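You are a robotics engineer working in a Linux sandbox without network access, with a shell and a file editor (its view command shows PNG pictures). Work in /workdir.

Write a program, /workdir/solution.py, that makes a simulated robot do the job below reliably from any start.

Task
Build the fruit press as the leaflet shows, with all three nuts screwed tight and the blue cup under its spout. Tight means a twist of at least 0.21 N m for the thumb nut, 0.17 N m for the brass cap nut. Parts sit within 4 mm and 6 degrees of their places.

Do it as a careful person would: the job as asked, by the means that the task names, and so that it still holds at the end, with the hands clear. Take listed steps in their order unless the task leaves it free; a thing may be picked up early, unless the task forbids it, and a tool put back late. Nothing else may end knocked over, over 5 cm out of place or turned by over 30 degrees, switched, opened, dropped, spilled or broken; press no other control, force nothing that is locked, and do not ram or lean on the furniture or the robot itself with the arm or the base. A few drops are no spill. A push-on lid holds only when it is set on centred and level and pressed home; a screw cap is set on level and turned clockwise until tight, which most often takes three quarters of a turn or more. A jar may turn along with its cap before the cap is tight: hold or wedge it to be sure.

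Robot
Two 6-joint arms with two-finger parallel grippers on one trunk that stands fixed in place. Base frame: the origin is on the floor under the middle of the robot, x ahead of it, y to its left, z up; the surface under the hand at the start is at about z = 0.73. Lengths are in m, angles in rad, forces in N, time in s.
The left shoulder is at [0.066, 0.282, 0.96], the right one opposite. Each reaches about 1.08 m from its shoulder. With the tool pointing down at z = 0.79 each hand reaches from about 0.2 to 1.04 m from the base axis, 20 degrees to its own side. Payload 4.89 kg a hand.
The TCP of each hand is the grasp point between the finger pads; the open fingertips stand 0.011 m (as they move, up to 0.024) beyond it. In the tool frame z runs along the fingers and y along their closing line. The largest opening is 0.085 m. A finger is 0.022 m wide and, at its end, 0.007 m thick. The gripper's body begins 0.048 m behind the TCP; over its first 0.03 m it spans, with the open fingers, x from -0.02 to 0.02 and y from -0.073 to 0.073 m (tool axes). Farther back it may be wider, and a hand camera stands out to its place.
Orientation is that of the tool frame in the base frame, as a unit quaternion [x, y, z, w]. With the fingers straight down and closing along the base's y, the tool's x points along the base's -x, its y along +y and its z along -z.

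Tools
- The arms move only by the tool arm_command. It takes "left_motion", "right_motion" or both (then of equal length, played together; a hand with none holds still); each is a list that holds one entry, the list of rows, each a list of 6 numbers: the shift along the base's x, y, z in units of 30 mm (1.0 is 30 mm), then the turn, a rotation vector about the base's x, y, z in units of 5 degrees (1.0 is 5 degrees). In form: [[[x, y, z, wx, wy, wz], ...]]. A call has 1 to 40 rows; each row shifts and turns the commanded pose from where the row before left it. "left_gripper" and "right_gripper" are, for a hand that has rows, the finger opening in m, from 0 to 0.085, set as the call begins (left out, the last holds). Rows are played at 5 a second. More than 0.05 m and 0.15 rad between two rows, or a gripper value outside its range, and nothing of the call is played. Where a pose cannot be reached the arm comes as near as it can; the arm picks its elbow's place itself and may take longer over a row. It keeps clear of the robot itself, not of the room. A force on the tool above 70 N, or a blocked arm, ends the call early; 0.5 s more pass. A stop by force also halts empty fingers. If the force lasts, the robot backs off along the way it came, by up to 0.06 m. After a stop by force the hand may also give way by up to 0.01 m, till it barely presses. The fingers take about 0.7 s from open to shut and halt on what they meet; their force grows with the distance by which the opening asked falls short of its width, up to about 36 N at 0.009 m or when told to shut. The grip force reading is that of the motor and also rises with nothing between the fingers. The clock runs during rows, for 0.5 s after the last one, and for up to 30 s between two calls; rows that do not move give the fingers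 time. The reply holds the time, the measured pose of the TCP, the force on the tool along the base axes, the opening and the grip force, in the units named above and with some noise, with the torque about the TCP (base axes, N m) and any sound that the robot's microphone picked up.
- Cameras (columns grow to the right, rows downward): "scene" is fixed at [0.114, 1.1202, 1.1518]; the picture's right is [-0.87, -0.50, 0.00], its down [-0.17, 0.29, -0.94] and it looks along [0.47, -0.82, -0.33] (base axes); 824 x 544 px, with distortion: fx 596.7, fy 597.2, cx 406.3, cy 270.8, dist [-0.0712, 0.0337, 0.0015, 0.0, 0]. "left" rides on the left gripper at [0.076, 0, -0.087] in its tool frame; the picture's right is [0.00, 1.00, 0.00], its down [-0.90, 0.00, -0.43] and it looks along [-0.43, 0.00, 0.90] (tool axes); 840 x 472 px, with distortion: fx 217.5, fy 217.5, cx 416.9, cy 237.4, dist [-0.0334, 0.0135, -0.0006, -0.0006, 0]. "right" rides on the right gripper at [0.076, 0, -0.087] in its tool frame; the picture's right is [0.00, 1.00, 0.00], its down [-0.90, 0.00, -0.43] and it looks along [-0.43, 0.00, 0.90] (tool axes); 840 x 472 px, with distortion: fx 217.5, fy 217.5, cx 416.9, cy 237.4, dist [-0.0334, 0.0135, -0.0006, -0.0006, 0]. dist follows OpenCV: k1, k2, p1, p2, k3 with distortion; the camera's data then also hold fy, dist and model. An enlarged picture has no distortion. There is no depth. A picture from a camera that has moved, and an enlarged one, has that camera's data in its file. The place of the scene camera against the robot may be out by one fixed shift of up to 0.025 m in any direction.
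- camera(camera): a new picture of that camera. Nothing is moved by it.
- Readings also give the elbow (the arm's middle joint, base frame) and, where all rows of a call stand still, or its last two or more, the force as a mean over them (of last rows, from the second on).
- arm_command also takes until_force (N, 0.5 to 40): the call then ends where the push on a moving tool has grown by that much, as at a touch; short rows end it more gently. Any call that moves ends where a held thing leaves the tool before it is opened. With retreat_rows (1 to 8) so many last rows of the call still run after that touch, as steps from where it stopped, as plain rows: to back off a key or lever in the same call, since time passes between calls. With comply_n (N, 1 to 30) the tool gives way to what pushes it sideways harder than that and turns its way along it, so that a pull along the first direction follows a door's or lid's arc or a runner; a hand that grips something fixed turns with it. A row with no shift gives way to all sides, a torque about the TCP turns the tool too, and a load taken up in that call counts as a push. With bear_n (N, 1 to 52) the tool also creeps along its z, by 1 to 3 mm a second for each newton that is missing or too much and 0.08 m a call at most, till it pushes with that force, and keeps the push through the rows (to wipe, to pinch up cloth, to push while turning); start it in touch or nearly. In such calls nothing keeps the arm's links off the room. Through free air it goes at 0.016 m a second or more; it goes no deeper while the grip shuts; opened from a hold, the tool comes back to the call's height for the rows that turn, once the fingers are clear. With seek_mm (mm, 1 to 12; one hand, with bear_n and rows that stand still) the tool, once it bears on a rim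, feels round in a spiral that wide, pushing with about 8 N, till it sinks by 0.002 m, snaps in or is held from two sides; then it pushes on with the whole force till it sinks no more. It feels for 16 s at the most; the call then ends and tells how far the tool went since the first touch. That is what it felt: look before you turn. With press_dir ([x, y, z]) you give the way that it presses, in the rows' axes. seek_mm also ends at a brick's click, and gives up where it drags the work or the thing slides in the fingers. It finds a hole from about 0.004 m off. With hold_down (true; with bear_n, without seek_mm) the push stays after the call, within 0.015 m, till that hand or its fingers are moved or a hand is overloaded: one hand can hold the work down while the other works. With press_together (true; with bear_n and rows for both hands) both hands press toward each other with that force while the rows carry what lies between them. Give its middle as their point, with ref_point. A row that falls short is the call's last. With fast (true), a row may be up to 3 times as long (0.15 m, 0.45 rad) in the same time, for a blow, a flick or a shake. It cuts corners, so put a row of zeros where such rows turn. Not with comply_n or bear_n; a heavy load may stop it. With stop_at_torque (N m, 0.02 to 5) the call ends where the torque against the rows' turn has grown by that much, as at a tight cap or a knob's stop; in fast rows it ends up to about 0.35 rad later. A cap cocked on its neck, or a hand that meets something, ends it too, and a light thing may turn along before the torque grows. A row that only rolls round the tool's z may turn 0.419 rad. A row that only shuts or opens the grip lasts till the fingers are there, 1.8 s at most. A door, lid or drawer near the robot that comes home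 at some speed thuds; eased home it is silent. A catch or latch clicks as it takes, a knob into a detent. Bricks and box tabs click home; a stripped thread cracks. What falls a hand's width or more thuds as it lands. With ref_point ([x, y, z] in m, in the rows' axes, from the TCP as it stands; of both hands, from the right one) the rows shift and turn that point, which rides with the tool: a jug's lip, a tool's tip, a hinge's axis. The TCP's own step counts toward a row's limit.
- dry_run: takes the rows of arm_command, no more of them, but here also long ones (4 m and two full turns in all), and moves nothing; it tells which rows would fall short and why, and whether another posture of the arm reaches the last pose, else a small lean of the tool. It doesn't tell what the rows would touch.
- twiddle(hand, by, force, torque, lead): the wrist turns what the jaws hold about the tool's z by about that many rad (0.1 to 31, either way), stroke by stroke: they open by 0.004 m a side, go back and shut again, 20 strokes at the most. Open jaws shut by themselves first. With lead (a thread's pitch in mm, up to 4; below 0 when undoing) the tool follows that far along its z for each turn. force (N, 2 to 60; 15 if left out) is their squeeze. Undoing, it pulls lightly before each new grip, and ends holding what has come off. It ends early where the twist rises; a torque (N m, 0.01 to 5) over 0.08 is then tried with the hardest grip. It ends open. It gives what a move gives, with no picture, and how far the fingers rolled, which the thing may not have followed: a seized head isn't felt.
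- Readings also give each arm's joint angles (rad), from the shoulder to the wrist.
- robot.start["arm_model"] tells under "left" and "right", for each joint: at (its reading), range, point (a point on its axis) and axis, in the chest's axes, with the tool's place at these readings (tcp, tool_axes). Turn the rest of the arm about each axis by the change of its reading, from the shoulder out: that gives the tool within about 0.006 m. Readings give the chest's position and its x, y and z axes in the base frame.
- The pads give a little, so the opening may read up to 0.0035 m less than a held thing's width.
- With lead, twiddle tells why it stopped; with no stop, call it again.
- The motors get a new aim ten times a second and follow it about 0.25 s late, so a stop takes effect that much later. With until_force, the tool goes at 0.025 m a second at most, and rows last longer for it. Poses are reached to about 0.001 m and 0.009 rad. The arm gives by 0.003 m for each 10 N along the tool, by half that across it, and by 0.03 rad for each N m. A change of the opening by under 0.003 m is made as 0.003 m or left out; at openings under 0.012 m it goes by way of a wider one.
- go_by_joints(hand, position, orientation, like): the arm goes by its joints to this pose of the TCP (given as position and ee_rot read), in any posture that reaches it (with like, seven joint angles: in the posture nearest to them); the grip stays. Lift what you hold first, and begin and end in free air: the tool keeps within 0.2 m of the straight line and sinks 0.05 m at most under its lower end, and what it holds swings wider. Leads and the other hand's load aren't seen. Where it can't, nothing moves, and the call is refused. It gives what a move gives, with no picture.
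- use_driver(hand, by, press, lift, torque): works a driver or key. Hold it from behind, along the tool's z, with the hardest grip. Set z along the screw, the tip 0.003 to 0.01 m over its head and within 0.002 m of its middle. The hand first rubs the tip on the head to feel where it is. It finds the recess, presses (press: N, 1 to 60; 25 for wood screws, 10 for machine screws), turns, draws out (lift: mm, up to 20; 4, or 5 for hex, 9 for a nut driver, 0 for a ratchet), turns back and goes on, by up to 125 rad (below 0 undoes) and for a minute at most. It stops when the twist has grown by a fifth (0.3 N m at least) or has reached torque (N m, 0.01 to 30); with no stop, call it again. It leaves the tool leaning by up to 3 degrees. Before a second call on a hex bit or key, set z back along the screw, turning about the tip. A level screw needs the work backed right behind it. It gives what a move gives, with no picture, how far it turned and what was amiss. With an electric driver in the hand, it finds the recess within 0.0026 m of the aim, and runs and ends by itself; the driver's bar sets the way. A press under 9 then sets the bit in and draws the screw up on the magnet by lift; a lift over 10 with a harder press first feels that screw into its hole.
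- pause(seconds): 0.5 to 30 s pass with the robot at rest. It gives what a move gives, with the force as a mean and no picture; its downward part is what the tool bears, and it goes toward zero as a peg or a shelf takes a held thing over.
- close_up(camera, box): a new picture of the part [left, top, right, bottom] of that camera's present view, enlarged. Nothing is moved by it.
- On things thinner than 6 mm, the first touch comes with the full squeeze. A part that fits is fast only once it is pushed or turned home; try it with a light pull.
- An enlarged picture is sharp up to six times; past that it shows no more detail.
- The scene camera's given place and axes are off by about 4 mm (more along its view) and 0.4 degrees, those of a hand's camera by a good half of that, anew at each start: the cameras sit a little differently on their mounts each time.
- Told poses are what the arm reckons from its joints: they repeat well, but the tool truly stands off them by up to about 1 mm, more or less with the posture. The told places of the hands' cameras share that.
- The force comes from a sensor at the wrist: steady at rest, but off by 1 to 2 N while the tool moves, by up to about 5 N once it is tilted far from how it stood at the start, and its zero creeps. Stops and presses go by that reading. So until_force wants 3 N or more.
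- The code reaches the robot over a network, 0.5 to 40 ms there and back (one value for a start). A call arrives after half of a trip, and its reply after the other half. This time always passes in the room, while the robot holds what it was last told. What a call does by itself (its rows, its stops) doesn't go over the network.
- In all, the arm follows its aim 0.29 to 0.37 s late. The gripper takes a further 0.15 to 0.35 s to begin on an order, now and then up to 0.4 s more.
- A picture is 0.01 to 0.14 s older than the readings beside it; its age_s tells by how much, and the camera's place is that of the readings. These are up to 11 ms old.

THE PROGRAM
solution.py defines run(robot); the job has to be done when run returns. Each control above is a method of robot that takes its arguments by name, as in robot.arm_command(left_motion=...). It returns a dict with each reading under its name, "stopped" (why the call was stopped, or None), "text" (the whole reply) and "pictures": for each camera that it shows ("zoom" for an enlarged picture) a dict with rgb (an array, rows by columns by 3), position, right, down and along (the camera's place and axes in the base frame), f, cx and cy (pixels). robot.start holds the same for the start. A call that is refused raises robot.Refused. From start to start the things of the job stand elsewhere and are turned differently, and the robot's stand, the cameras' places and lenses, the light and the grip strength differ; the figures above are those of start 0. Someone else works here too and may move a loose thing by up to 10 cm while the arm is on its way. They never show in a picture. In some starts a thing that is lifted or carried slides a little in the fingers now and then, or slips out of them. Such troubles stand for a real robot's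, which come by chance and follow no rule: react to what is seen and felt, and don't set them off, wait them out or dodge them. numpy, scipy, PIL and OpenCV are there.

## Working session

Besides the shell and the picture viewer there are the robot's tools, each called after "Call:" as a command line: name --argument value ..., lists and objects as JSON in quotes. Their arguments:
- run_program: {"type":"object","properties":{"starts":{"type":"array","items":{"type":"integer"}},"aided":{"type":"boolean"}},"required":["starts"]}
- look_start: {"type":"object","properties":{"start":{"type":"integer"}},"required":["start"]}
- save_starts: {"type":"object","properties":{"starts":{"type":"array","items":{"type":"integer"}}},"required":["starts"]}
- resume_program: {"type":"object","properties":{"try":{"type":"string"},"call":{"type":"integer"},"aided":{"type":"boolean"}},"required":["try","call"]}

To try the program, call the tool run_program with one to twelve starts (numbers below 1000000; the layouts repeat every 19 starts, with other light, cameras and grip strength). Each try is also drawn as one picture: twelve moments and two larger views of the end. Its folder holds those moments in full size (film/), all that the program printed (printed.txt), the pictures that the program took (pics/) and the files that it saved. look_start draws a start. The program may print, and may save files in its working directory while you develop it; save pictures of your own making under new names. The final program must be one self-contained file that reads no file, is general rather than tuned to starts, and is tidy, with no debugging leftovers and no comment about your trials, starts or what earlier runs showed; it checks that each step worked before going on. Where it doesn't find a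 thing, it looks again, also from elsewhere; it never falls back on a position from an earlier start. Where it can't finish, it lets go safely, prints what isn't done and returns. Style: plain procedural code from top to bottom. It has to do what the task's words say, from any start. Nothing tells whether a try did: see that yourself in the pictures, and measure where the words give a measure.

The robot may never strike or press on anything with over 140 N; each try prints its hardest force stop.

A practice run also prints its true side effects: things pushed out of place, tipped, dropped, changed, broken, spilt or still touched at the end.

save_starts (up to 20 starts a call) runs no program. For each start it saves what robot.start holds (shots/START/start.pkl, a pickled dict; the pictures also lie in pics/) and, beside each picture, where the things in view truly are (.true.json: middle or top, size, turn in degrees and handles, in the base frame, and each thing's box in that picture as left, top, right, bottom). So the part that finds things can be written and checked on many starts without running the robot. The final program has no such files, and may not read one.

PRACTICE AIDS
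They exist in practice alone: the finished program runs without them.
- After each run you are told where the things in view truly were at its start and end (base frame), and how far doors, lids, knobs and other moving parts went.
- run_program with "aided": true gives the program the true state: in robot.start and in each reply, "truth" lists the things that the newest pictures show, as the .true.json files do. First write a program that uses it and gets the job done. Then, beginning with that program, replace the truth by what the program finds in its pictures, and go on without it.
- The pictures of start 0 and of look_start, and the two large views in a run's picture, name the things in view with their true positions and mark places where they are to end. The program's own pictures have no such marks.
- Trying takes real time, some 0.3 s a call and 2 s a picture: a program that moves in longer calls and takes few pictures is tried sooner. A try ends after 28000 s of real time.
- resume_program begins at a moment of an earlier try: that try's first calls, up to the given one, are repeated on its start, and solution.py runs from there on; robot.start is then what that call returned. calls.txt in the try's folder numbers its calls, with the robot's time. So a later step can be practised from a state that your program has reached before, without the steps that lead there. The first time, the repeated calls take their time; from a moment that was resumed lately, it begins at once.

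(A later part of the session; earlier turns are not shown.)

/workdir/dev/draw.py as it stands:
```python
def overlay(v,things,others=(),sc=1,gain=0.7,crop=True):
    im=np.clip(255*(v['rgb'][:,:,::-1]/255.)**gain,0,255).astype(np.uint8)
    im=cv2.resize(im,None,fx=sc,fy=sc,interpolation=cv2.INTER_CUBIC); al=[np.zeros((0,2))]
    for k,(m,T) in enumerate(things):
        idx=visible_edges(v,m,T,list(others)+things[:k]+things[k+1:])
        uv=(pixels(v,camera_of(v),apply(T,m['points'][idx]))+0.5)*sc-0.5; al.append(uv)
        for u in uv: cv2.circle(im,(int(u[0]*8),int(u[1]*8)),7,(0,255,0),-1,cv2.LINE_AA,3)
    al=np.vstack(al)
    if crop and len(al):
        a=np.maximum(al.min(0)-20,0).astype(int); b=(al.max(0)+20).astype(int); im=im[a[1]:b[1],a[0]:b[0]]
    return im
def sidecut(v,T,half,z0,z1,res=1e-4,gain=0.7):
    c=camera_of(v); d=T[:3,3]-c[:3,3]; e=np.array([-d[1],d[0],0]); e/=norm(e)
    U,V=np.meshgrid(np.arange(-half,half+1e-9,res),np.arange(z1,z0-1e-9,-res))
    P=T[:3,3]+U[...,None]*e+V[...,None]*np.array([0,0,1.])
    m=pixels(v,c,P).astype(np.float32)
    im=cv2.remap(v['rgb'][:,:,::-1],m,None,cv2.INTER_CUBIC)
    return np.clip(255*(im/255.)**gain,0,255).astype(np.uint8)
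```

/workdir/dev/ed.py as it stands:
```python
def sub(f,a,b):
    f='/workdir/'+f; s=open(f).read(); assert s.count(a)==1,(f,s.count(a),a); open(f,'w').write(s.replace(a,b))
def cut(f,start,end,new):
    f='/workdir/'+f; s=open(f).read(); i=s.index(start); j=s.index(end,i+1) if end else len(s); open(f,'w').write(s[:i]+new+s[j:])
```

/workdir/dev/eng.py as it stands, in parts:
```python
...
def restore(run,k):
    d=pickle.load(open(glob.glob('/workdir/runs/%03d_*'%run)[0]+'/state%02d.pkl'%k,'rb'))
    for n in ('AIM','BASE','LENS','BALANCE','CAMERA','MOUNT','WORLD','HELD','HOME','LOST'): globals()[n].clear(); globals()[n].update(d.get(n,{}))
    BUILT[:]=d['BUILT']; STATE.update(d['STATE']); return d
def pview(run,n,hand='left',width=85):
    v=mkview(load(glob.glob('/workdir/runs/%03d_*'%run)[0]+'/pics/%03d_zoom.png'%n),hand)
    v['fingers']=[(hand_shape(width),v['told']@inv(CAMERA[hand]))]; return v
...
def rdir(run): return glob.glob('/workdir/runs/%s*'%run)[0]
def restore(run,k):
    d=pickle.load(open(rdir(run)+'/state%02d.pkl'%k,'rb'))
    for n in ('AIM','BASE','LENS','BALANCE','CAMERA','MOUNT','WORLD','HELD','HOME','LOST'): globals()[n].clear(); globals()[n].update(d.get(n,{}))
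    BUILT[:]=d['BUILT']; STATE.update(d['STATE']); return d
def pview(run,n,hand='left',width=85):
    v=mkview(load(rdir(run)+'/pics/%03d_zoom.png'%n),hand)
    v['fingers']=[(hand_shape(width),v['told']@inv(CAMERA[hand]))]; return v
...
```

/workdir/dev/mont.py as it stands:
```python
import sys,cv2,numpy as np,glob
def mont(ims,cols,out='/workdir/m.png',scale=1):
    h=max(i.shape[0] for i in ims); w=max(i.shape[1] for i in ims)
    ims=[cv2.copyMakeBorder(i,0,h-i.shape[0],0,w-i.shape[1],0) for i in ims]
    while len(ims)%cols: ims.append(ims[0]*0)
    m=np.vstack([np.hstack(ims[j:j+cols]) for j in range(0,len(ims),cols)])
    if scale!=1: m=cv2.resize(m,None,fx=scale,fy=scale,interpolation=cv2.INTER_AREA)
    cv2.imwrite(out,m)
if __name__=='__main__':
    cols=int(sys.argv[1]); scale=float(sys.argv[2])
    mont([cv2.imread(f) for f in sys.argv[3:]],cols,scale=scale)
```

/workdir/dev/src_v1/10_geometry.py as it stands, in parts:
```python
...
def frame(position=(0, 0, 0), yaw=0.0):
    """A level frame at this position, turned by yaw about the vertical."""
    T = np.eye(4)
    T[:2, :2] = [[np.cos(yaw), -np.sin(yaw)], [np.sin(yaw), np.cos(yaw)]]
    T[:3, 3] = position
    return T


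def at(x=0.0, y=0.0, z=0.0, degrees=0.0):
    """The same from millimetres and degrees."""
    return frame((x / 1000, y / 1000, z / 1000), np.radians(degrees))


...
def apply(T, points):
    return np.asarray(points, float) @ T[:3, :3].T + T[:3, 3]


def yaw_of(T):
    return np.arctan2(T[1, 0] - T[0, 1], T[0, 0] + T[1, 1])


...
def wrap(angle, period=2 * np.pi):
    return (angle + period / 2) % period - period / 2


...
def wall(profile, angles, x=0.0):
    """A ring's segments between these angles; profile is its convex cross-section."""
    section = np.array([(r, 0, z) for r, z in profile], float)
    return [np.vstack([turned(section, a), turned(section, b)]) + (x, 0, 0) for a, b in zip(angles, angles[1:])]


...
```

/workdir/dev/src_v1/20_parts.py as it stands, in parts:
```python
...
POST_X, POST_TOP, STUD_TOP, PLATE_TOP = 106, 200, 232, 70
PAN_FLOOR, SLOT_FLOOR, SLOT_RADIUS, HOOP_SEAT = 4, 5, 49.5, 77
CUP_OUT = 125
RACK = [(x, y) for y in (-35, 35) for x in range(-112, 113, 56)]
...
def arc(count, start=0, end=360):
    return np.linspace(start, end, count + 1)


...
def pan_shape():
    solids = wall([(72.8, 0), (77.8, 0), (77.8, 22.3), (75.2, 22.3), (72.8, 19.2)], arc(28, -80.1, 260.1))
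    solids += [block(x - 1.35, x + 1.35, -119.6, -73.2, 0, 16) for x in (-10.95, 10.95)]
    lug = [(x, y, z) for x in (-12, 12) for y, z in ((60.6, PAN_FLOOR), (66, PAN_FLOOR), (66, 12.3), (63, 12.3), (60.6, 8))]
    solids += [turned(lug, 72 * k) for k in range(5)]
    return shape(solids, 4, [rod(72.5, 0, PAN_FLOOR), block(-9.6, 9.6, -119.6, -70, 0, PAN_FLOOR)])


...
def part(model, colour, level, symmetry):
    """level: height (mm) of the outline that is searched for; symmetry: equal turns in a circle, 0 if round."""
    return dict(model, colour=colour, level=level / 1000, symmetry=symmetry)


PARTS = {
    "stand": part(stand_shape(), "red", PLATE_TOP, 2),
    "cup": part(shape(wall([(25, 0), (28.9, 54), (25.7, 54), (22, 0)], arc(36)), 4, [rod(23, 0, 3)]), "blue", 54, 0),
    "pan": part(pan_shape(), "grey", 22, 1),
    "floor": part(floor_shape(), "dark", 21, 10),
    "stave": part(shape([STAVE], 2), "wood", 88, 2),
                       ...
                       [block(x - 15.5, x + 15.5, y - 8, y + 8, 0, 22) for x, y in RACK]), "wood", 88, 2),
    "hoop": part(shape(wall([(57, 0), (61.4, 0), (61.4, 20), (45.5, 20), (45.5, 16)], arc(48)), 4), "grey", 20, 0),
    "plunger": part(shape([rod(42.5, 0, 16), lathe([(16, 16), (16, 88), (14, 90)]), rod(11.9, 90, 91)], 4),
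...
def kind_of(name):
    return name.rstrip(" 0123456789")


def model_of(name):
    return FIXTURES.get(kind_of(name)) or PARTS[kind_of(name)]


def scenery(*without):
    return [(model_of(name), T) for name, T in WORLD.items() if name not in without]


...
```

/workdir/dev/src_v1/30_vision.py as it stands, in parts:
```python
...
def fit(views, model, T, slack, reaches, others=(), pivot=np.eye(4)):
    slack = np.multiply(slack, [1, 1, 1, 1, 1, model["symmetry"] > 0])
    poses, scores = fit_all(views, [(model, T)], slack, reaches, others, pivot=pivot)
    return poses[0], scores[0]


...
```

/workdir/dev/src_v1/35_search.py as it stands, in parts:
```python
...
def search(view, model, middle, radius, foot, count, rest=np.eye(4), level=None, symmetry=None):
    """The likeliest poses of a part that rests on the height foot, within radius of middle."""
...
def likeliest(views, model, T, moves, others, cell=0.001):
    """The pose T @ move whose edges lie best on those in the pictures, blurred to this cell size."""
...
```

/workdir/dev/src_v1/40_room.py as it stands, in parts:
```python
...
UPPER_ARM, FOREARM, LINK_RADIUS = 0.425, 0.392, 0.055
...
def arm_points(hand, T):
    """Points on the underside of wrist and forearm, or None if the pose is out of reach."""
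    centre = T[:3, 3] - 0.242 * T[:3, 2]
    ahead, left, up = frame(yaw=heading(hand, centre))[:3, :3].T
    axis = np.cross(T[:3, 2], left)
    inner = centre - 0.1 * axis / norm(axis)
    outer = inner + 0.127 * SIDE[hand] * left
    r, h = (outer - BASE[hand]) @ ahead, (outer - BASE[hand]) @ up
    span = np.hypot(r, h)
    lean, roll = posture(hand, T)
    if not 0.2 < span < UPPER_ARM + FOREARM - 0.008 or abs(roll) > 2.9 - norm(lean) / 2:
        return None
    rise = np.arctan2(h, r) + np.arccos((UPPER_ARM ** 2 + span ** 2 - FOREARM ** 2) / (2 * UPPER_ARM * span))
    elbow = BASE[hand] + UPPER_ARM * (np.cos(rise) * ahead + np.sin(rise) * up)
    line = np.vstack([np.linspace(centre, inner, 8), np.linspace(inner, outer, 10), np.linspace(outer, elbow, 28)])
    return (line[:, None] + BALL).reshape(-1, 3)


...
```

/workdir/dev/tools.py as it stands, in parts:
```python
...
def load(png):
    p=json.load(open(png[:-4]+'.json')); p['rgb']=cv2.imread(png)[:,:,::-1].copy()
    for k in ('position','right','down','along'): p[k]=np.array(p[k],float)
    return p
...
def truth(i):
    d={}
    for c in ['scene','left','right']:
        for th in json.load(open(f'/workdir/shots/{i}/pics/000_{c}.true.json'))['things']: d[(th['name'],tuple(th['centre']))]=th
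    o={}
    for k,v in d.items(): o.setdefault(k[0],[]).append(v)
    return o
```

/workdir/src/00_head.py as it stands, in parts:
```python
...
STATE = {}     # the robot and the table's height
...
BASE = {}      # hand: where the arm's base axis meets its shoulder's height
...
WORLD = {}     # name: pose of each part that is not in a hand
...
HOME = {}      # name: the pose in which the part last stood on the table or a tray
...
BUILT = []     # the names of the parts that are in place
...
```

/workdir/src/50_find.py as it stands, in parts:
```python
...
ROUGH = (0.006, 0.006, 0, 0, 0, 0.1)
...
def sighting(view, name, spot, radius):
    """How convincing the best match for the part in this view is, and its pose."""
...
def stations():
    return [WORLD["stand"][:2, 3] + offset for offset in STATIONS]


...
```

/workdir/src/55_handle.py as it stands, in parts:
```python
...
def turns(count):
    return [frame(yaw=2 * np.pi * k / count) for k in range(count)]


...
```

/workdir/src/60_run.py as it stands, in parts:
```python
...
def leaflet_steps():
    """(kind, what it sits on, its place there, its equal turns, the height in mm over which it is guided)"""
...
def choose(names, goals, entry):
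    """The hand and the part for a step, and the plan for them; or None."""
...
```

```bash
cd /workdir; head -c 3500 runs/033*/log.txt; tail -c 500 runs/033*/log.txt
```

```text
[[-2.96706, 2.96706], [-1.65806, 1.95477], [0.0, 0.0], [0.03491, 2.86234], [-1.15192, 4.76475], [-2.96706, 2.96706], [-3.05433, 3.05433]]
    #1 4s arm r n=14  [0.3997, -0.6597, 1.1401] F [-0.1, 0.2, -0.2] w 0.0851 0.1 
    #2 6s arm l n=7  [0.55, 0.1997, 1.0999] F [0.1, -0.3, 0.0] w 0.0851 0.1 
left 0.77 -0.45 0 xxxxxxxxxxxx......... left hand would fall short: row 1, 2, 3, 4, 5, 6, 7, 8, 9, 10, 13, 14, 15, 16, 17, 18, 19, 20, 21 (row 1: joint 3 at its end (1 is at the shoulder); short by 0.199 m and 0.227 rad; no clear posture reaches the last pose from here)
left 0.77 -0.45 2.0 xxxxxxxxxxxx......... left hand would fall short: row 1, 2, 3, 4, 5, 6, 7, 8, 9, 10, 13, 14, 15, 16, 17, 18, 19, 20, 21 (row 1: joint 3 at its end (1 is at the shoulder); short by 0.199 m and 0.227 rad; no clear posture reaches the last pose from here)
left 0.77 -0.45 -2.0 xxxxxxxxxxxx......... left hand would fall short: row 1, 2, 3, 4, 5, 6, 7, 8, 9, 10, 13, 14, 15, 16, 17, 18, 19, 20, 21 (row 1: joint 3 at its end (1 is at the shoulder); short by 0.199 m and 0.227 rad; no clear posture reaches the last pose from here)
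left 0.77 -0.35 0 xx................... left hand would fall short: row 1, 2, 15, 16, 17, 18, 19, 20, 21 (row 1: joint 3 at its end (1 is at the shoulder); short by 0.101 m and 0.14 rad; no clear posture reaches the last pose from here)
left 0.77 -0.35 2.0 xx................... left hand would fall short: row 1, 2, 15, 16, 17, 18, 19, 20, 21 (row 1: joint 3 at its end (1 is at the shoulder); short by 0.101 m and 0.14 rad; no clear posture reaches the last pose from here)
left 0.77 -0.35 -2.0 xx................... left hand would fall short: row 1, 2, 15, 16, 17, 18, 19, 20, 21 (row 1: joint 3 at its end (1 is at the shoulder); short by 0.101 m and 0.14 rad; no clear posture reaches the last pose from here)
left 0.77 -0.25 0 x.................... left hand would fall short: row 18, 19, 20, 21 (row 18: the arm would meet the other arm; short by 0.023 m and 0.035 rad; no clear posture reaches the last pose from here)
left 0.77 -0.25 2.0 x.................... left hand would fall short: row 18, 19, 20, 21 (row 18: the arm would meet the other arm; short by 0.023 m and 0.035 rad; no clear posture reaches the last pose from here)
left 0.77 -0.25 -2.0 x.................... left hand would fall short: row 18, 19, 20, 21 (row 18: the arm would meet the other arm; short by 0.023 m and 0.035 rad; no clear posture reaches the last pose from here; it does with the tool turned by [-0.262, 0.017, 0.0] rad about the base axes)
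left 0.77 -0.15 0 ..................... left hand would fall short: row 20, 21 (row 20: the arm would meet the robot's body; short by 0.021 m and 0.035 rad; no clear posture reaches the last pose from here)
left 0.77 -0.15 2.0 ..................... left hand would fall short: row 20, 21 (row 20: the arm would meet the robot's body; short by 0.018 m and 0.035 rad; no clear posture reaches the last pose from here)
left 0.77 -0.15 -2.0 ..................... every row is in reach
left 0.77 -0.05 0 ..................... left hand would fall short: row 20, 21 (row 20: the arm would meet the robot's body; short by 0.019 m and 0.035 rad; no clear posture reaches the last pose from here)
left 0.77 -0.05 2.0 ..................... left hand would fall short: row 20, 21 (row 20: the arm would meet the robot's body; short by 0.02 m and 0.035 rad; no clear posture reaches the last pose from here)
left 0.77 -0.05 -2.0 ..................... every row rad about the base axes)
right 1.05 -0.45 0 ..................... right hand would fall short: row 18, 19, 20, 21 (row 18: the arm would meet the robot's body; short by 0.023 m and 0.122 rad; no clear posture reaches the last pose from here; it does with the tool turned by [0.07, 0.262, 0.0] rad about the base axes)
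right 1.05 -0.55 0 ..................... every row is in reach
right 1.05 -0.65 0 ..................... every row is in reach
['stopped', 'text', 'every row is in reach', 'pictures']
```

```bash
cd /workdir; python - <<'EOF'
import re,glob
for l in open(glob.glob('/workdir/runs/033*')[0]+'/log.txt'):
    m=re.match(r'(left|right) (\S+) (\S+) (\S+) ([x.]+) (.*)',l)
    if not m or m.group(1)=='right' or m.group(4)!='0': continue
    rows=re.search(r'row ([\d, ]+) \(',m.group(6)); R=[int(a) for a in rows.group(1).split(',')] if rows else []
    why=re.search(r'\(row \d+: ([^;]*)',m.group(6))
    print(m.group(2),'%6s'%m.group(3),m.group(5),''.join('x' if k+1 in R else '.' for k in range(21)),why.group(1) if why else '')
print('x:',[round(0.56-0.02*k,2) for k in range(20)])
EOF
```

```text
0.77  -0.45 xxxxxxxxxxxx......... xxxxxxxxxx..xxxxxxxxx joint 3 at its end (1 is at the shoulder)
0.77  -0.35 xx................... xx............xxxxxxx joint 3 at its end (1 is at the shoulder)
0.77  -0.25 x.................... .................xxxx the arm would meet the other arm
0.77  -0.15 ..................... ...................xx the arm would meet the robot's body
0.77  -0.05 ..................... ...................xx the arm would meet the robot's body
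0.77   0.05 ..................... ...................xx the arm would meet the robot's body
0.77   0.15 ..................xxx ...................xx the arm would meet the robot's body
0.77   0.25 .............xxxxxxxx ................xxxxx the arm would meet the robot's body
0.77   0.35 ...........xxxxxxxxxx .............xxxxxxxx the arm would meet the robot's body
0.77   0.45 ..........xxxxxxxxxxx .............xxxxxxxx the arm would meet the robot's body
0.77   0.55 ............xxxxxxxxx ...............xxxxxx the arm would meet the robot's body
0.77   0.65 ...............xxxxxx ...................xx the arm would meet the robot's body
0.9  -0.45 xxxxxxxxxxxxxxx...... xxxxxxxxxxxxx..xxxxxx joint 3 at its end (1 is at the shoulder)
0.9  -0.35 xxx.................. xx............xxxxxxx joint 3 at its end (1 is at the shoulder)
0.9  -0.25 x.................... ...............xxxxxx the arm would meet the other arm
0.9  -0.15 ..................... ..................... 
0.9  -0.05 ..................... ..................... 
0.9   0.05 ..................... ..................... 
0.9   0.15 ..................... ..................... 
0.9   0.25 ...................xx ....................x the arm would meet the robot's body
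0.9   0.35 ................xxxxx ................xxxxx the arm would meet the robot's body
0.9   0.45 ...............xxxxx. ................xxxxx the arm would meet the robot's body
0.9   0.55 .................xxxx ..................xxx the arm would meet the robot's body
0.9   0.65 ..................... ..................... 
1.05  -0.45 xxxxxxxxxxxxxxxxxxxxx xxxxxxxxxxxxxxxxxxxxx joint 3 at its end (1 is at the shoulder)
1.05  -0.35 xxxxxxxxx............ xxxxxxx.......xxxxxxx joint 3 at its end (1 is at the shoulder)
1.05  -0.25 x.................... ................xxxxx the arm would meet the other arm
1.05  -0.15 ..................... ...................xx the arm would meet the other arm
1.05  -0.05 ..................... ..................... 
1.05   0.05 ..................... ..................... 
1.05   0.15 ..................... ..................... 
1.05   0.25 ..................... ..................... 
1.05   0.35 ..................... ....................x the arm would meet the robot's body
1.05   0.45 ..................... .................xxxx the arm would meet the robot's body
1.05   0.55 ..................... ..................... 
1.05   0.65 ..................... ..................... 
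x: [0.56, 0.54, 0.52, 0.5, 0.48, 0.46, 0.44, 0.42, 0.4, 0.38, 0.36, 0.34, 0.32, 0.3, 0.28, 0.26, 0.24, 0.22, 0.2, 0.18]
```

```bash
cd /workdir; for s in 19 25 28 23; do echo $s; ls runs/027_start$s/pics | grep png | tr '\n' ' ' | cut -c1-400; echo; grep "^pan" runs/027_start$s/log.txt; done; cat dev/t_surv.py | head -40; cat dev/tools.py
```

```text
19
000_left.png 000_right.png 000_scene.png 010_zoom.png 011_zoom.png 014_zoom.png 015_zoom.png 017_zoom.png 018_zoom.png 021_zoom.png 022_zoom.png 025_zoom.png 026_zoom.png 030_zoom.png 032_zoom.png 037_zoom.png 040_zoom.png 041_zoom.png 044_zoom.png 045_zoom.png 048_zoom.png 049_zoom.png 051_zoom.png 052_zoom.png 056_zoom.png 059_zoom.png 061_zoom.png 071_zoom.png 074_zoom.png 077_zoom.png 080_zoom

pan [0.6301, 0.6193, 0.7352] 17.05
25
000_left.png 000_right.png 000_scene.png 010_zoom.png 011_zoom.png 014_zoom.png 015_zoom.png 017_zoom.png 018_zoom.png 021_zoom.png 022_zoom.png 025_zoom.png 026_zoom.png 029_zoom.png 032_zoom.png 036_zoom.png 040_zoom.png 045_zoom.png 046_zoom.png 049_zoom.png 050_zoom.png 053_zoom.png 054_zoom.png 056_zoom.png 057_zoom.png 061_zoom.png 064_zoom.png 066_zoom.png 073_zoom.png 080_zoom.png 083_zoom

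pan [0.6826, 0.5829, 0.7343] 126.05
28
000_left.png 000_right.png 000_scene.png 010_zoom.png 011_zoom.png 014_zoom.png 015_zoom.png 017_zoom.png 018_zoom.png 021_zoom.png 022_zoom.png 025_zoom.png 026_zoom.png 029_zoom.png 032_zoom.png 036_zoom.png 039_zoom.png 040_zoom.png 043_zoom.png 044_zoom.png 047_zoom.png 048_zoom.png 050_zoom.png 051_zoom.png 055_zoom.png 058_zoom.png 060_zoom.png 070_zoom.png 072_zoom.png 076_zoom.png 078_zoom

pan [0.5837, 0.6831, 0.735] 125.3
23
000_left.png 000_right.png 000_scene.png 010_zoom.png 011_zoom.png 014_zoom.png 015_zoom.png 017_zoom.png 018_zoom.png 021_zoom.png 022_zoom.png 025_zoom.png 026_zoom.png 029_zoom.png 032_zoom.png 036_zoom.png 039_zoom.png 040_zoom.png 043_zoom.png 044_zoom.png 047_zoom.png 048_zoom.png 050_zoom.png 051_zoom.png 055_zoom.png 058_zoom.png 060_zoom.png 068_zoom.png 075_zoom.png 077_zoom.png 080_zoom

pan [0.6339, 0.6323, 0.7353] -88.67
from eng import *
import time
for i in (0,1,13):
    D=pickle.load(open(f'/workdir/runs/009_start{i}/D.pkl','rb')); MOUNT['left']=np.eye(4)
    c=D['S'][:2,3]
    for v,spot,kinds in ((D['left'][0],c+(0,.3),dict(cup=2,pan=3,floor=2,hoop=3,plunger=2)),(D['right'][0],c+(0,-.3),{'crossbar':2,'handwheel':3,'thumb nut':5,'cap nut':3,'stave':13})):
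        for k,n in kinds.items():
            t0=time.time(); o=[]
            for T,s in search(v,PARTS[k],spot,0.24,0.735,n):
                T2,s2=fit([v],PARTS[k],T,[.004,.004,.003,0,0,.1],(0.004,0.002,0.001))
                o.append('%.2f/%.2f'%(s,s2))
            print(i,k,' '.join(o),round(time.time()-t0,1))
    v=D['right'][0]
    if i==13:
        rgb,x,y,seen=top_view(v,c+(0.08,-0.3),0.752,0.14,0.0005)
        mont([rgb[:,:,::-1].astype(np.uint8)]+[np.repeat((coloured(rgb,k)*255).astype(np.uint8)[...,None],3,2) for k in ('brass','red','dark')],4,scale=0.7)
import numpy as np, cv2, json, pickle, glob, sys
sys.path.insert(0,'/workdir/dev')
from mont import mont
def load(png):
    p=json.load(open(png[:-4]+'.json')); p['rgb']=cv2.imread(png)[:,:,::-1].copy()
    for k in ('position','right','down','along'): p[k]=np.array(p[k],float)
    return p
def proj(pic,P):
    d=np.asarray(P,float)-pic['position']
    z=d@pic['along']; z=np.where(z>1e-3,z,1e-3); x=d@pic['right']/z; y=d@pic['down']/z
    k=pic.get('dist',[0]*5); r2=np.minimum(x*x+y*y,6); s=1+k[0]*r2+k[1]*r2*r2
    xd=x*s+2*k[2]*x*y+k[3]*(r2+2*x*x); yd=y*s+k[2]*(r2+2*y*y)+2*k[3]*x*y
    return np.stack([pic['cx']+pic['f']*xd,pic['cy']+pic.get('fy',pic['f'])*yd],-1)
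def ortho(pic,c,z,half,res,yaw=0):
    # picture right = local +x, up = local +y
    hx,hy=(half,half) if np.isscalar(half) else half
    u=np.arange(-hx,hx+1e-9,res); v=np.arange(hy,-hy-1e-9,-res)
    U,V=np.meshgrid(u,v); a=np.radians(yaw)
    P=np.stack([c[0]+U*np.cos(a)-V*np.sin(a),c[1]+U*np.sin(a)+V*np.cos(a),U*0+z],-1)
    m=proj(pic,P).astype(np.float32)
    return cv2.remap(pic['rgb'][:,:,::-1],m[...,0],m[...,1],cv2.INTER_CUBIC)
def grid(im,res,step=0.01,col=(0,255,0)):
    h,w=im.shape[:2]; o=im.copy()
    for i in range(-40,41):
        x=int(round((w-1)/2+i*step/res)); y=int(round((h-1)/2-i*step/res))
        if 0<=x<w: cv2.line(o,(x,0),(x,h),col,1); cv2.putText(im,str(int(round(i*step*1000))),(x+1,10),0,0.35,(0,255,255),1)
        if 0<=y<h: cv2.line(o,(0,y),(w,y),col,1); cv2.putText(im,str(int(round(i*step*1000))),(1,y-1),0,0.35,(0,255,255),1)
    return cv2.addWeighted(im,0.75,o,0.25,0)
def truth(i):
    d={}
    for c in ['scene','left','right']:
        for th in json.load(open(f'/workdir/shots/{i}/pics/000_{c}.true.json'))['things']: d[(th['name'],tuple(th['centre']))]=th
    o={}
    for k,v in d.items(): o.setdefault(k[0],[]).append(v)
    return o
```

```bash
cd /workdir; python - <<'EOF'
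import sys; sys.path.insert(0,'dev')
from ed import *
sub('src/20_parts.py','"pan": part(pan_shape(), "grey", 22, 1)','"pan": part(pan_shape(), "grey", 19.5, 1)')
sub('src/20_parts.py','HOOP_SEAT = 4, 5, 49.5, 77','HOOP_SEAT = 4, 5, 48.6, 77')
sub('src/20_parts.py','wall([(57, 0), (61.4, 0), (61.4, 20), (45.5, 20), (45.5, 16)], arc(48))','wall([(60.6, 0), (61.4, 0), (61.4, 20), (45.5, 20), (45.5, 16)], arc(48))')
EOF
cat > /tmp/u.py <<'EOF'
import sys; sys.path.insert(0,'/workdir/dev')
from eng import *
import time
for s,n in ((19,32),(25,32),(28,32),(23,32),(20,32),(21,32),(22,32),(24,32)):
    restore('027_start%d'%s,0); P=WORLD.pop('pan'); 
    for k in list(WORLD):
        if k not in('stand','cup','floor','hoop'): del WORLD[k]
    c=[f for f in sorted(glob.glob(rdir('027_start%d'%s)+'/pics/03*_zoom.png')) if json.load(open(f[:-4]+'.json'))['position'][1]>0.4][0]
    v=pview('027_start%d'%s,int(c[-12:-9])); spot=stations()[0]
    model=PARTS['pan']; t0=time.time()
    print(s,c[-12:],[(round(np.degrees(yaw_of(T))),round(float(q),2)) for T,q in search(v,model,spot,0.24,0.735,3)],end=' ')
    q,T=sighting(v,'pan',spot,0.24); print(round(q,2),round(np.degrees(yaw_of(T))),[round(fit([v],model,T@t,ROUGH,(0.005,0.003,0.0015,0.001),scenery())[1],2) for t in turns(5)])
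    if s in(19,25,28): cv2.imwrite('/tmp/p%d.png'%s,overlay(v,[(model,T)],crop=False))
EOF
python /tmp/u.py; python dev/mont.py 2 0.75 /tmp/p19.png /tmp/p25.png /tmp/p28.png
```

```text
19 032_zoom.png [(-71, 0.87), (109, 0.72), (88, 0.66)] 0.39 -89 [np.float64(0.45), np.float64(0.38), np.float64(0.37), np.float64(0.36), np.float64(0.39)]
25 032_zoom.png [(-90, 0.95), (-140, 0.62), (114, 0.62)] 0.42 -89 [np.float64(0.45), np.float64(0.39), np.float64(0.38), np.float64(0.37), np.float64(0.39)]
28 032_zoom.png [(-85, 0.87), (88, 0.69), (-126, 0.64)] 0.4 -89 [np.float64(0.47), np.float64(0.41), np.float64(0.4), np.float64(0.4), np.float64(0.41)]
23 032_zoom.png [(-90, 0.95), (-33, 0.66), (-121, 0.63)] 0.42 -89 [np.float64(0.44), np.float64(0.39), np.float64(0.39), np.float64(0.37), np.float64(0.4)]
20 032_zoom.png [(-90, 0.99), (111, 0.68), (-90, 0.66)] 0.5 -90 [np.float64(0.51), np.float64(0.43), np.float64(0.44), np.float64(0.42), np.float64(0.44)]
21 032_zoom.png [(-85, 0.92), (-88, 0.64), (116, 0.63)] 0.43 -84 [np.float64(0.46), np.float64(0.41), np.float64(0.41), np.float64(0.4), np.float64(0.4)]
22 032_zoom.png [(-88, 0.96), (-43, 0.69), (-99, 0.66)] 0.48 -93 [np.float64(0.5), np.float64(0.42), np.float64(0.43), np.float64(0.41), np.float64(0.44)]
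24 032_zoom.png [(-83, 0.97), (-59, 0.6), (99, 0.59)] 0.49 -84 [np.float64(0.51), np.float64(0.45), np.float64(0.45), np.float64(0.44), np.float64(0.45)]
```

View /workdir/m.png

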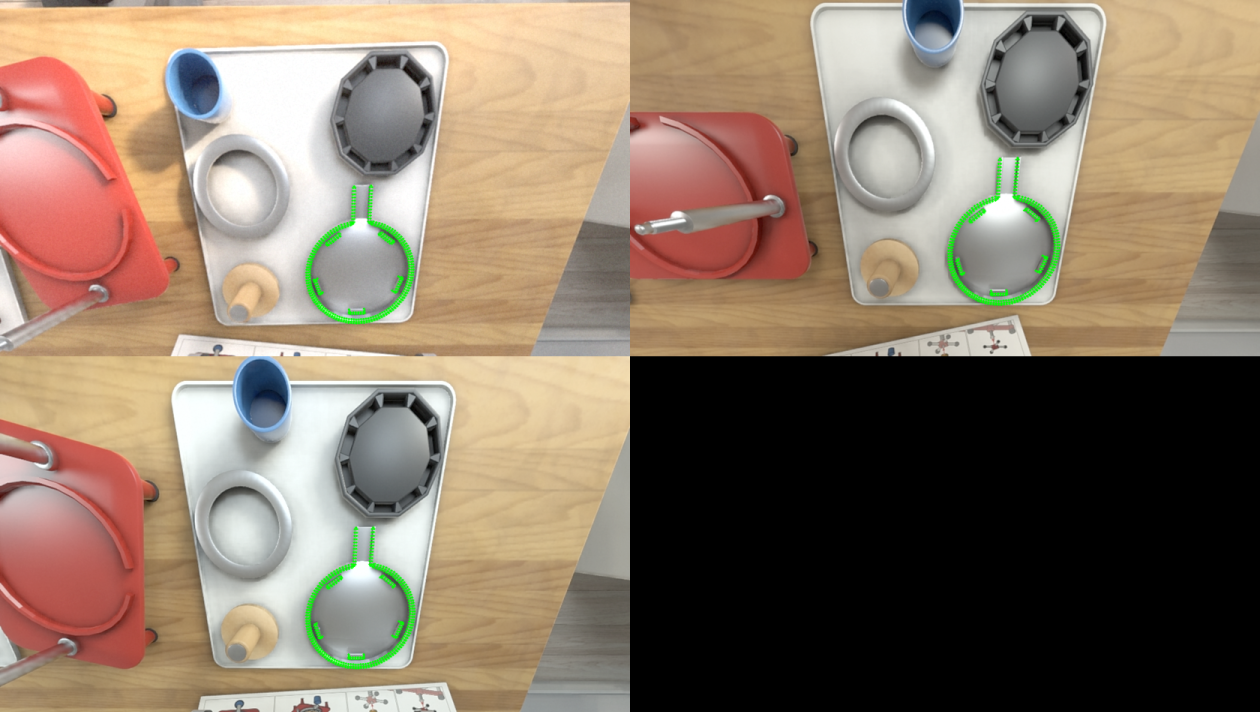

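```bash
cd /workdir; cat > /tmp/u.py <<'EOF'
import sys; sys.path.insert(0,'/workdir/dev')
from eng import *
import time
model=PARTS['pan']
k=norm(model['points'][:,:2],axis=1)>0.08
SP=dict(model,**{key:model[key][k] for key in ("points","tangents","n1","n2")})
for s in (19,25,28,23,20,21,22,24):
    restore('027_start%d'%s,0); P=WORLD.pop('pan'); 
    for k in list(WORLD):
        if k not in('stand','cup','floor','hoop'): del WORLD[k]
    v=pview('027_start%d'%s,32); spot=stations()[0]
    q,T=sighting(v,'pan',spot,0.24); t0=time.time()
    print(s,[round(np.degrees(wrap(yaw_of(likeliest([v],model,T@t,turns(180),scenery()))-yaw_of(T)))) for t in turns(9)],
     [round(np.degrees(wrap(yaw_of(likeliest([v],SP,T@t,turns(180),()))-yaw_of(T)))) for t in turns(9)],round(time.time()-t0,1))
EOF
python /tmp/u.py
```

```text
19 [0, 0, 0, 0, 0, 0, 0, 0, 0] [0, 0, 0, 0, 0, 0, 2, 2, 2] 0.8
25 [-2, 0, -2, 0, 0, 0, 0, -2, -2] [0, 0, 0, 2, 2, 2, 2, 2, 2] 0.8
28 [0, 0, 0, 0, 0, 0, 0, 0, 0] [0, 0, 0, 2, 2, 2, 2, 2, 2] 0.8
23 [0, 0, 0, 0, -2, 2, 0, 0, 0] [2, 2, 2, 2, 2, 2, 2, 2, 2] 0.8
20 [0, 0, 0, 0, 0, 0, 0, 0, 0] [0, 0, 0, 2, 2, 2, 2, 2, 2] 0.8
21 [-2, 0, -2, -2, -2, 0, -2, 0, 0] [0, 0, 0, 2, 2, 2, 0, 0, 0] 0.8
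22 [0, 0, 0, 0, 0, 0, 0, 0, 0] [0, 0, 0, 2, 2, 2, 0, 0, 0] 0.8
24 [-2, 0, -2, 0, -2, -2, 0, 0, 0] [0, 0, 0, 2, 2, 2, 0, 0, 0] 0.8
```

```bash
cd /workdir; for f in runs/*/log.txt; do grep -B4 -E "not in the fingers|left the tool" $f | grep -vE "hold|measured|levelled|at grip" | sed -e "s#^#$(basename $(dirname $f)) #" | cut -c1-210; done | head -70; grep -c "^==" runs/027*/log.txt
```

```text
012_start17     #66 138s arm l n=2 {'left_gripper': 0.0} [0.7027, 0.6628, 0.7717] F [-0.5, 0.0, 0.2] w 0.0057 27.9  resid [0.0 -0.2 -0.1 | -0.0 0.2 -0.2]
012_start17   gripped [-1.3 -0.0 -1.2 | 0.9 -0.1 -0.9] 0.4
012_start17     #68 140s arm l n=5  [0.7025, 0.6626, 0.8019] F [-0.2, 0.0, -3.5] w 0.0063 28.7  resid [-0.2 -0.4 0.1 | 0.0 -0.2 -0.2]
017_start17     #131 231s arm l n=6 {'until_force': 6} [0.3797, 0.6985, 0.7693] F [0.4, 0.2, -0.2] w 0.0108 0.1  resid [-0.1 0.1 0.3 | 0.2 -0.1 -0.1]
017_start17     #132 233s arm l n=2 {'left_gripper': 0.0} [0.3796, 0.6985, 0.7696] F [-0.3, -0.5, 0.2] w 0.0063 28.8  resid [-0.1 0.1 0.4 | 0.3 -0.0 -0.1]
017_start17   gripped [-0.6 0.3 0.8 | -0.5 -0.6 -0.4] 0.45
022_start17   above [-0.2 -0.2 0.0 | -0.4 0.2 -0.2]
022_start17     #312 533s arm l n=10 {'until_force': 4} [0.6633, 0.498, 0.826] F [0.1, -0.9, 0.4] w 0.0483 0.0  resid [0.1 -0.1 -0.1 | -0.4 0.2 -0.2]
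022_start17     #313 534s arm l n=2 {'left_gripper': 0.0} [0.6633, 0.4979, 0.8261] F [-0.1, -1.4, 0.4] w 0.0315 28.8  resid [0.1 -0.2 0.1 | -0.4 0.2 -0.2]
024_start17     #383 777s arm r n=7 {'until_force': 4} [0.5838, 0.0197, 0.7636] F [-0.1, -0.2, -0.3] w 0.0459 0.1  resid [-0.3 -0.4 0.2 | -0.1 0.3 0.1]
024_start17     #384 779s arm r n=2 {'right_gripper': 0.0} [0.5837, 0.0197, 0.7638] F [0.0, -0.2, -0.6] w 0.0339 28.9  resid [-0.2 -0.2 0.3 | -0.2 0.2 0.1]
024_start17     #385 781s arm r n=5  [0.584, 0.0202, 0.7935] F [-0.4, -0.4, -1.9] w 0.0339 28.8  resid [0.1 0.3 0.0 | -0.1 0.3 0.1]
027_start21     #135 254s arm l n=8 {'until_force': 4} [0.6974, 0.3205, 0.8365] F [0.3, -0.2, -0.2] w 0.016 0.1 
027_start21     #136 255s arm l n=2 {'left_gripper': 0.0} [0.6974, 0.3204, 0.8365] F [0.5, -0.6, -0.3] w 0.0055 26.1 
027_start21     #137 257s arm l n=5  [0.698, 0.3215, 0.8657] F [0.0, -1.0, -3.0] w 0.0068 26.4 
027_start21     #138 259s arm l n=15  [0.698, 0.3212, 1.0069] F [0.3, -0.4, 0.6] w 0.0 21.5 stopped in row 5 (left hand): the held thing left the tool
027_start21 SETBACK the pan is not in the fingers any more call 138
027_start23     #67 144s arm l n=8 {'until_force': 4} [0.6936, 0.6765, 0.7642] F [0.7, 0.1, 0.1] w 0.0156 0.1 
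027_start23     #68 146s arm l n=2 {'left_gripper': 0.0} [0.6936, 0.6765, 0.7641] F [0.4, -0.2, 0.1] w 0.0056 26.8 
027_start23     #69 147s arm l n=5  [0.6941, 0.6767, 0.7947] F [0.6, 0.0, -3.3] w 0.0056 26.8 
027_start23     #70 150s arm l n=26  [0.656, 0.4986, 1.0151] F [0.8, 0.3, -0.4] w 0.0 22.6 stopped in row 12 (left hand): the held thing left the tool
027_start23 SETBACK the pan is not in the fingers any more call 70
027_start24     #328 542s arm l n=6 {'until_force': 4} [0.5753, 0.4499, 0.7693] F [-0.1, -0.6, 0.6] w 0.026 0.0 
027_start24     #329 543s arm l n=2 {'left_gripper': 0.0} [0.5754, 0.4499, 0.7694] F [0.3, -0.7, 0.6] w 0.0168 29.2 
027_start24     #330 545s arm l n=5  [0.5748, 0.4498, 0.7994] F [0.3, -0.9, -1.4] w 0.0168 30.1 
027_start24     #331 546s arm l n=22  [0.5754, 0.45, 0.9446] F [-0.1, -0.2, -0.7] w 0.0 24.1 stopped in row 6 (left hand): the held thing left the tool
027_start24 SETBACK the hoop is not in the fingers any more call 331
027_start24 --
027_start24     #567 1401s arm l n=2  [0.6159, 0.2497, 1.067] F [-0.4, -0.4, 0.5] w 0.0384 0.0 
027_start24     #568 1404s arm l n=8 {'until_force': 4} [0.6159, 0.2495, 1.0461] F [0.0, -0.1, 0.6] w 0.0384 0.1 
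027_start24     #569 1405s arm l n=2 {'left_gripper': 0.0} [0.6159, 0.2498, 1.0462] F [-0.1, 1.2, 0.0] w 0.0245 29.8 
027_start24     #570 1406s arm l n=5  [0.6164, 0.2499, 1.0768] F [0.6, -0.5, -0.6] w 0.0 21.4 stopped in row 5 (left hand): the held thing left the tool
027_start24 SETBACK the cap nut is not in the fingers any more call 570
027_start28     #176 367s arm l n=8 {'until_force': 4} [0.5314, 0.2388, 0.8401] F [-0.3, -0.9, 0.4] w 0.0161 0.1 
027_start28     #177 368s arm l n=2 {'left_gripper': 0.0} [0.5315, 0.2388, 0.8402] F [0.4, -0.4, 0.5] w 0.006 29.0 
027_start28     #178 370s arm l n=5  [0.531, 0.2387, 0.8703] F [-0.8, -0.5, -3.6] w 0.006 27.9 
027_start28     #179 372s arm l n=15  [0.5305, 0.2392, 1.0057] F [-0.4, -0.6, -0.5] w 0.0 23.0 stopped in row 5 (left hand): the held thing left the tool
027_start28 SETBACK the pan is not in the fingers any more call 179
029_start20     #308 511s arm l n=2  [0.6008, 0.428, 0.7823] F [0.1, 0.4, -0.3] w 0.0261 0.1 
029_start20     #309 512s arm l n=6 {'until_force': 4} [0.6009, 0.4279, 0.7688] F [0.3, 0.6, -0.2] w 0.0261 0.2 
029_start20     #310 514s arm l n=2 {'left_gripper': 0.0} [0.6009, 0.428, 0.7689] F [0.8, 0.7, -0.5] w 0.0168 31.6 
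029_start20     #311 515s arm l n=5  [0.6012, 0.4276, 0.7987] F [0.4, 0.6, -1.0] w 0.0 25.6 stopped in row 5 (left hand): the held thing left the tool
029_start20 --
029_start20     return glide(hand, shifted(AIM[hand], dz=height), pace)
029_start20   File "solution.py", line 708, in glide
029_start20     return play(hand, rows_between(AIM[hand], goal, pace) + [STILL] * (1 + ("until_force" in options)), width, **options)
029_start20   File "solution.py", line 700, in play
029_start20     raise Setback(f"the {kind_of(name)} is not in the fingers any more")
029_start20 <run_path>.Setback: the hoop is not in the fingers any more
030_start20     #308 511s arm l n=2  [0.6007, 0.4278, 0.7827] F [0.3, 0.6, -0.1] w 0.0261 0.1 
030_start20     #309 512s arm l n=6 {'until_force': 4} [0.601, 0.4278, 0.7681] F [0.4, 0.7, -0.4] w 0.0261 0.2 
030_start20     #310 514s arm l n=2 {'left_gripper': 0.0} [0.601, 0.4279, 0.7682] F [0.2, 1.2, 0.6] w 0.0168 31.6 
030_start20     #311 516s arm l n=5  [0.6015, 0.4273, 0.7982] F [0.3, 0.5, -0.9] w 0.0 25.6 stopped in row 5 (left hand): the held thing left the tool
030_start20 SETBACK the hoop is not in the fingers any more
runs/027_start19/log.txt:0
runs/027_start20/log.txt:20
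runs/027_start21/log.txt:3
runs/027_start22/log.txt:6
runs/027_start23/log.txt:7
runs/027_start24/log.txt:23
runs/027_start25/log.txt:7
runs/027_start28/log.txt:3
```

```bash
cd /workdir; python - <<'EOF'
import sys; sys.path.insert(0,'dev')
from ed import *
sub('src/40_room.py','''    if not 0.2 < span < UPPER_ARM + FOREARM - 0.008 or abs(roll) > 2.9 - norm(lean) / 2:
        return None
''','''    if not 0.16 < span < UPPER_ARM + FOREARM - 0.008 or abs(roll) > 2.9 - norm(lean) / 2:
        return None
    if any(norm((T[:3, 3] - base)[:2]) < (0.23 if side == hand else 0.34) for side, base in BASE.items()):
        return None
''')
EOF
cat > dev/t_plan.py <<'EOF'
import sys; sys.path.insert(0,'/workdir/dev')
from eng import *
def rack_of():
    P=np.array([WORLD['holder %d'%k][:3,3] for k in range(10)]); y=wrap(yaw_of(WORLD['holder 0'])+np.pi/2,np.pi)-np.pi/2
    return frame(P.mean(0),y)
SMALL=('crossbar','handwheel','cap nut','thumb nut 0','thumb nut 1')
def layout(i):
    restore('027_start22',0); R=rack_of(); rel={n:inv(R)@WORLD[n] for n in SMALL}
    t=truth(i); WORLD.clear(); STATE['table']=0.73
    def fr(th,z): return frame((th['centre'][0],th['centre'][1],z),np.radians(th['yaw']))
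    for a,b in (('cup','tasting cup'),('pan','juice pan'),('floor','basket floor'),('hoop','basket hoop'),('plunger','press plunger')):
        if b not in t: print('missing',b); return False
        WORLD[a]=fr(t[b][0],0.735)
    WORLD['pan']=WORLD['pan']@at(y=21)
    WORLD['stand']=fr(t['fruit press stand'][0],0.73)
    S=t['wooden stave']; P=np.array([s['centre'] for s in S]); R=frame(np.r_[P.mean(0)[:2],0.735],np.radians(S[0]['yaw']))
    if len(S)!=10: print('staves',len(S))
    for k,(x,y) in enumerate(RACK): WORLD[f'stave {k}']=WORLD[f'holder {k}']=R@at(x,y)
    for n in SMALL: WORLD[n]=R@rel[n]
    behind=max(apply(WORLD[n],model_of(n)['corners'])[:,0].max() for n in ('pan','plunger','cup','floor','hoop'))
    WORLD['leaflet']=frame((behind+0.04,WORLD['stand'][1,3]+0.3,0.73)); HOME.clear(); HOME.update((n,T) for n,T in WORLD.items() if n!='leaflet'); BUILT.clear()
    return True
if __name__=='__main__':
  if sys.argv[1]=='rel':
    for s in (19,20,21,22,23,24,25,28):
        restore('027_start%d'%s,0); R=rack_of(); print(s,round(np.degrees(yaw_of(R))),*[(apply(inv(R),WORLD[n][:3,3])[:2]*1000).round() for n in SMALL],round(np.degrees(wrap(yaw_of(inv(R)@WORLD['crossbar']),np.pi))))
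  else:
   for i in map(int,sys.argv[1:]):
    if not layout(i): continue
    out=''
    for kind,support,place,count,entry in leaflet_steps():
        goals=[WORLD[support]@place@t for t in turns(count)]
        names=sorted((n for n in WORLD if kind_of(n)==kind and n not in BUILT),key=lambda n:norm(WORLD[n][:3,3]-BASE['left']))
        c=choose(names,goals,entry/1000)
        n=c[1] if c else names[0]; out+=(c[0][0] if c else '['+kind+']')
        WORLD[n]=WORLD[support]@place; BUILT.append(n)
    print(i,out,flush=True)
EOF
python dev/t_plan.py rel; (python dev/t_plan.py 0 1 2 3 4 5 6 7 8 > /tmp/a.txt &  python dev/t_plan.py 9 10 11 12 13 14 15 16 17 18 > /tmp/b.txt; wait); cat /tmp/a.txt /tmp/b.txt
```

```text
19 -100 [  0. 230.] [-85. 131.] [124. 156.] [ 15. 111.] [51. -2.] 0
20 -94 [  1. 230.] [-84. 131.] [ 12. 105.] [111. 166.] [ 99. 113.] 0
21 -90 [  0. 229.] [-85. 131.] [107. 102.] [  5. 167.] [169. -10.] 0
22 -86 [  0. 230.] [-85. 131.] [101.  96.] [ 38. 171.] [104. 173.] 0
23 -90 [ -0. 230.] [-85. 131.] [129. 127.] [ 30. 166.] [ 94. 180.] 0
24 -93 [  0. 230.] [-85. 131.] [ 91. 105.] [ 72. 179.] [140. 121.] 0
25 -93 [  0. 230.] [-85. 131.] [-106.   -1.] [  7. 114.] [120. 120.] 0
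28 -92 [  0. 230.] [-85. 131.] [ 4. 85.] [106. 119.] [168.  86.] 0
0 llllllllllllllllllll
1 lllllllllllllll[crossbar][thumb nut]r[handwheel]l
2 llllllllllllllllllll
3 llllllllllllllllllll
4 llllllllllllllllllrl
5 llllllllllllllllll[handwheel]l
6 llllllllllllllllllrl
7 llllllllllllllllllll
8 llllllllllllllllllll
9 llllllllllllllllllll
10 llllllllllllllllllll
11 llllllllllllllllllrl
12 llllllllllllllllllrl
13 llllllllllllllllllll
14 llllllllllllllllllll
15 llllllllllllllllllrl
16 llllllllllllllllllrl
17 llllllllllllllllllrl
18 llllllllllllrlllllll
```

```bash
cd /workdir; python - <<'EOF'
import re,glob,collections,numpy as np
Q=collections.defaultdict(list)
for f in glob.glob('runs/02[5-9]*/log.txt')+glob.glob('runs/03*/log.txt'):
    L=open(f).read().split('\n')
    for i,l in enumerate(L):
        m=re.match(r'\s+measured (\D+?)( \d)? \[.*\] (\S+) z',l)
        if m:
            q=float(m.group(3))
            if i+1<len(L) and 'levelled' in L[i+1]: q=float(L[i+1].split()[-1])
            Q[m.group(1)].append(q)
        m=re.match(r'\s+support (\S+) \[.*\] (\S+)',l)
        if m: Q['S '+m.group(1)].append(float(m.group(2)))
for k,v in sorted(Q.items()): print(k,len(v),sorted(v)[:9],np.median(v))
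EOF
```

```text
S crossbar 6 [0.45, 0.45, 0.47, 0.47, 0.58, 0.65] 0.47
S floor 56 [0.46, 0.47, 0.48, 0.48, 0.49, 0.5, 0.5, 0.5, 0.5] 0.57
S pan 2 [0.68, 0.7] 0.69
S stand 6 [0.34, 0.51, 0.53, 0.64, 0.69, 0.72] 0.585
cap nut 5 [0.57, 0.6, 0.6, 0.63, 0.64] 0.6
crossbar 2 [0.63, 0.69] 0.6599999999999999
cup 12 [0.73, 0.77, 0.8, 0.81, 0.81, 0.81, 0.82, 0.83, 0.85] 0.815
floor 5 [0.25, 0.45, 0.49, 0.54, 0.55] 0.49
handwheel 6 [0.69, 0.71, 0.71, 0.72, 0.74, 0.75] 0.715
hoop 27 [0.38, 0.38, 0.63, 0.64, 0.64, 0.64, 0.65, 0.65, 0.66] 0.69
pan 27 [0.2, 0.2, 0.2, 0.21, 0.22, 0.42, 0.46, 0.48, 0.48] 0.5
plunger 4 [0.54, 0.56, 0.6, 0.6] 0.5800000000000001
stand 46 [0.64, 0.65, 0.65, 0.65, 0.65, 0.65, 0.65, 0.65, 0.65] 0.66
stave 41 [0.69, 0.7, 0.72, 0.73, 0.74, 0.76, 0.76, 0.77, 0.79] 0.83
thumb nut 4 [0.47, 0.51, 0.55, 0.56] 0.53
```

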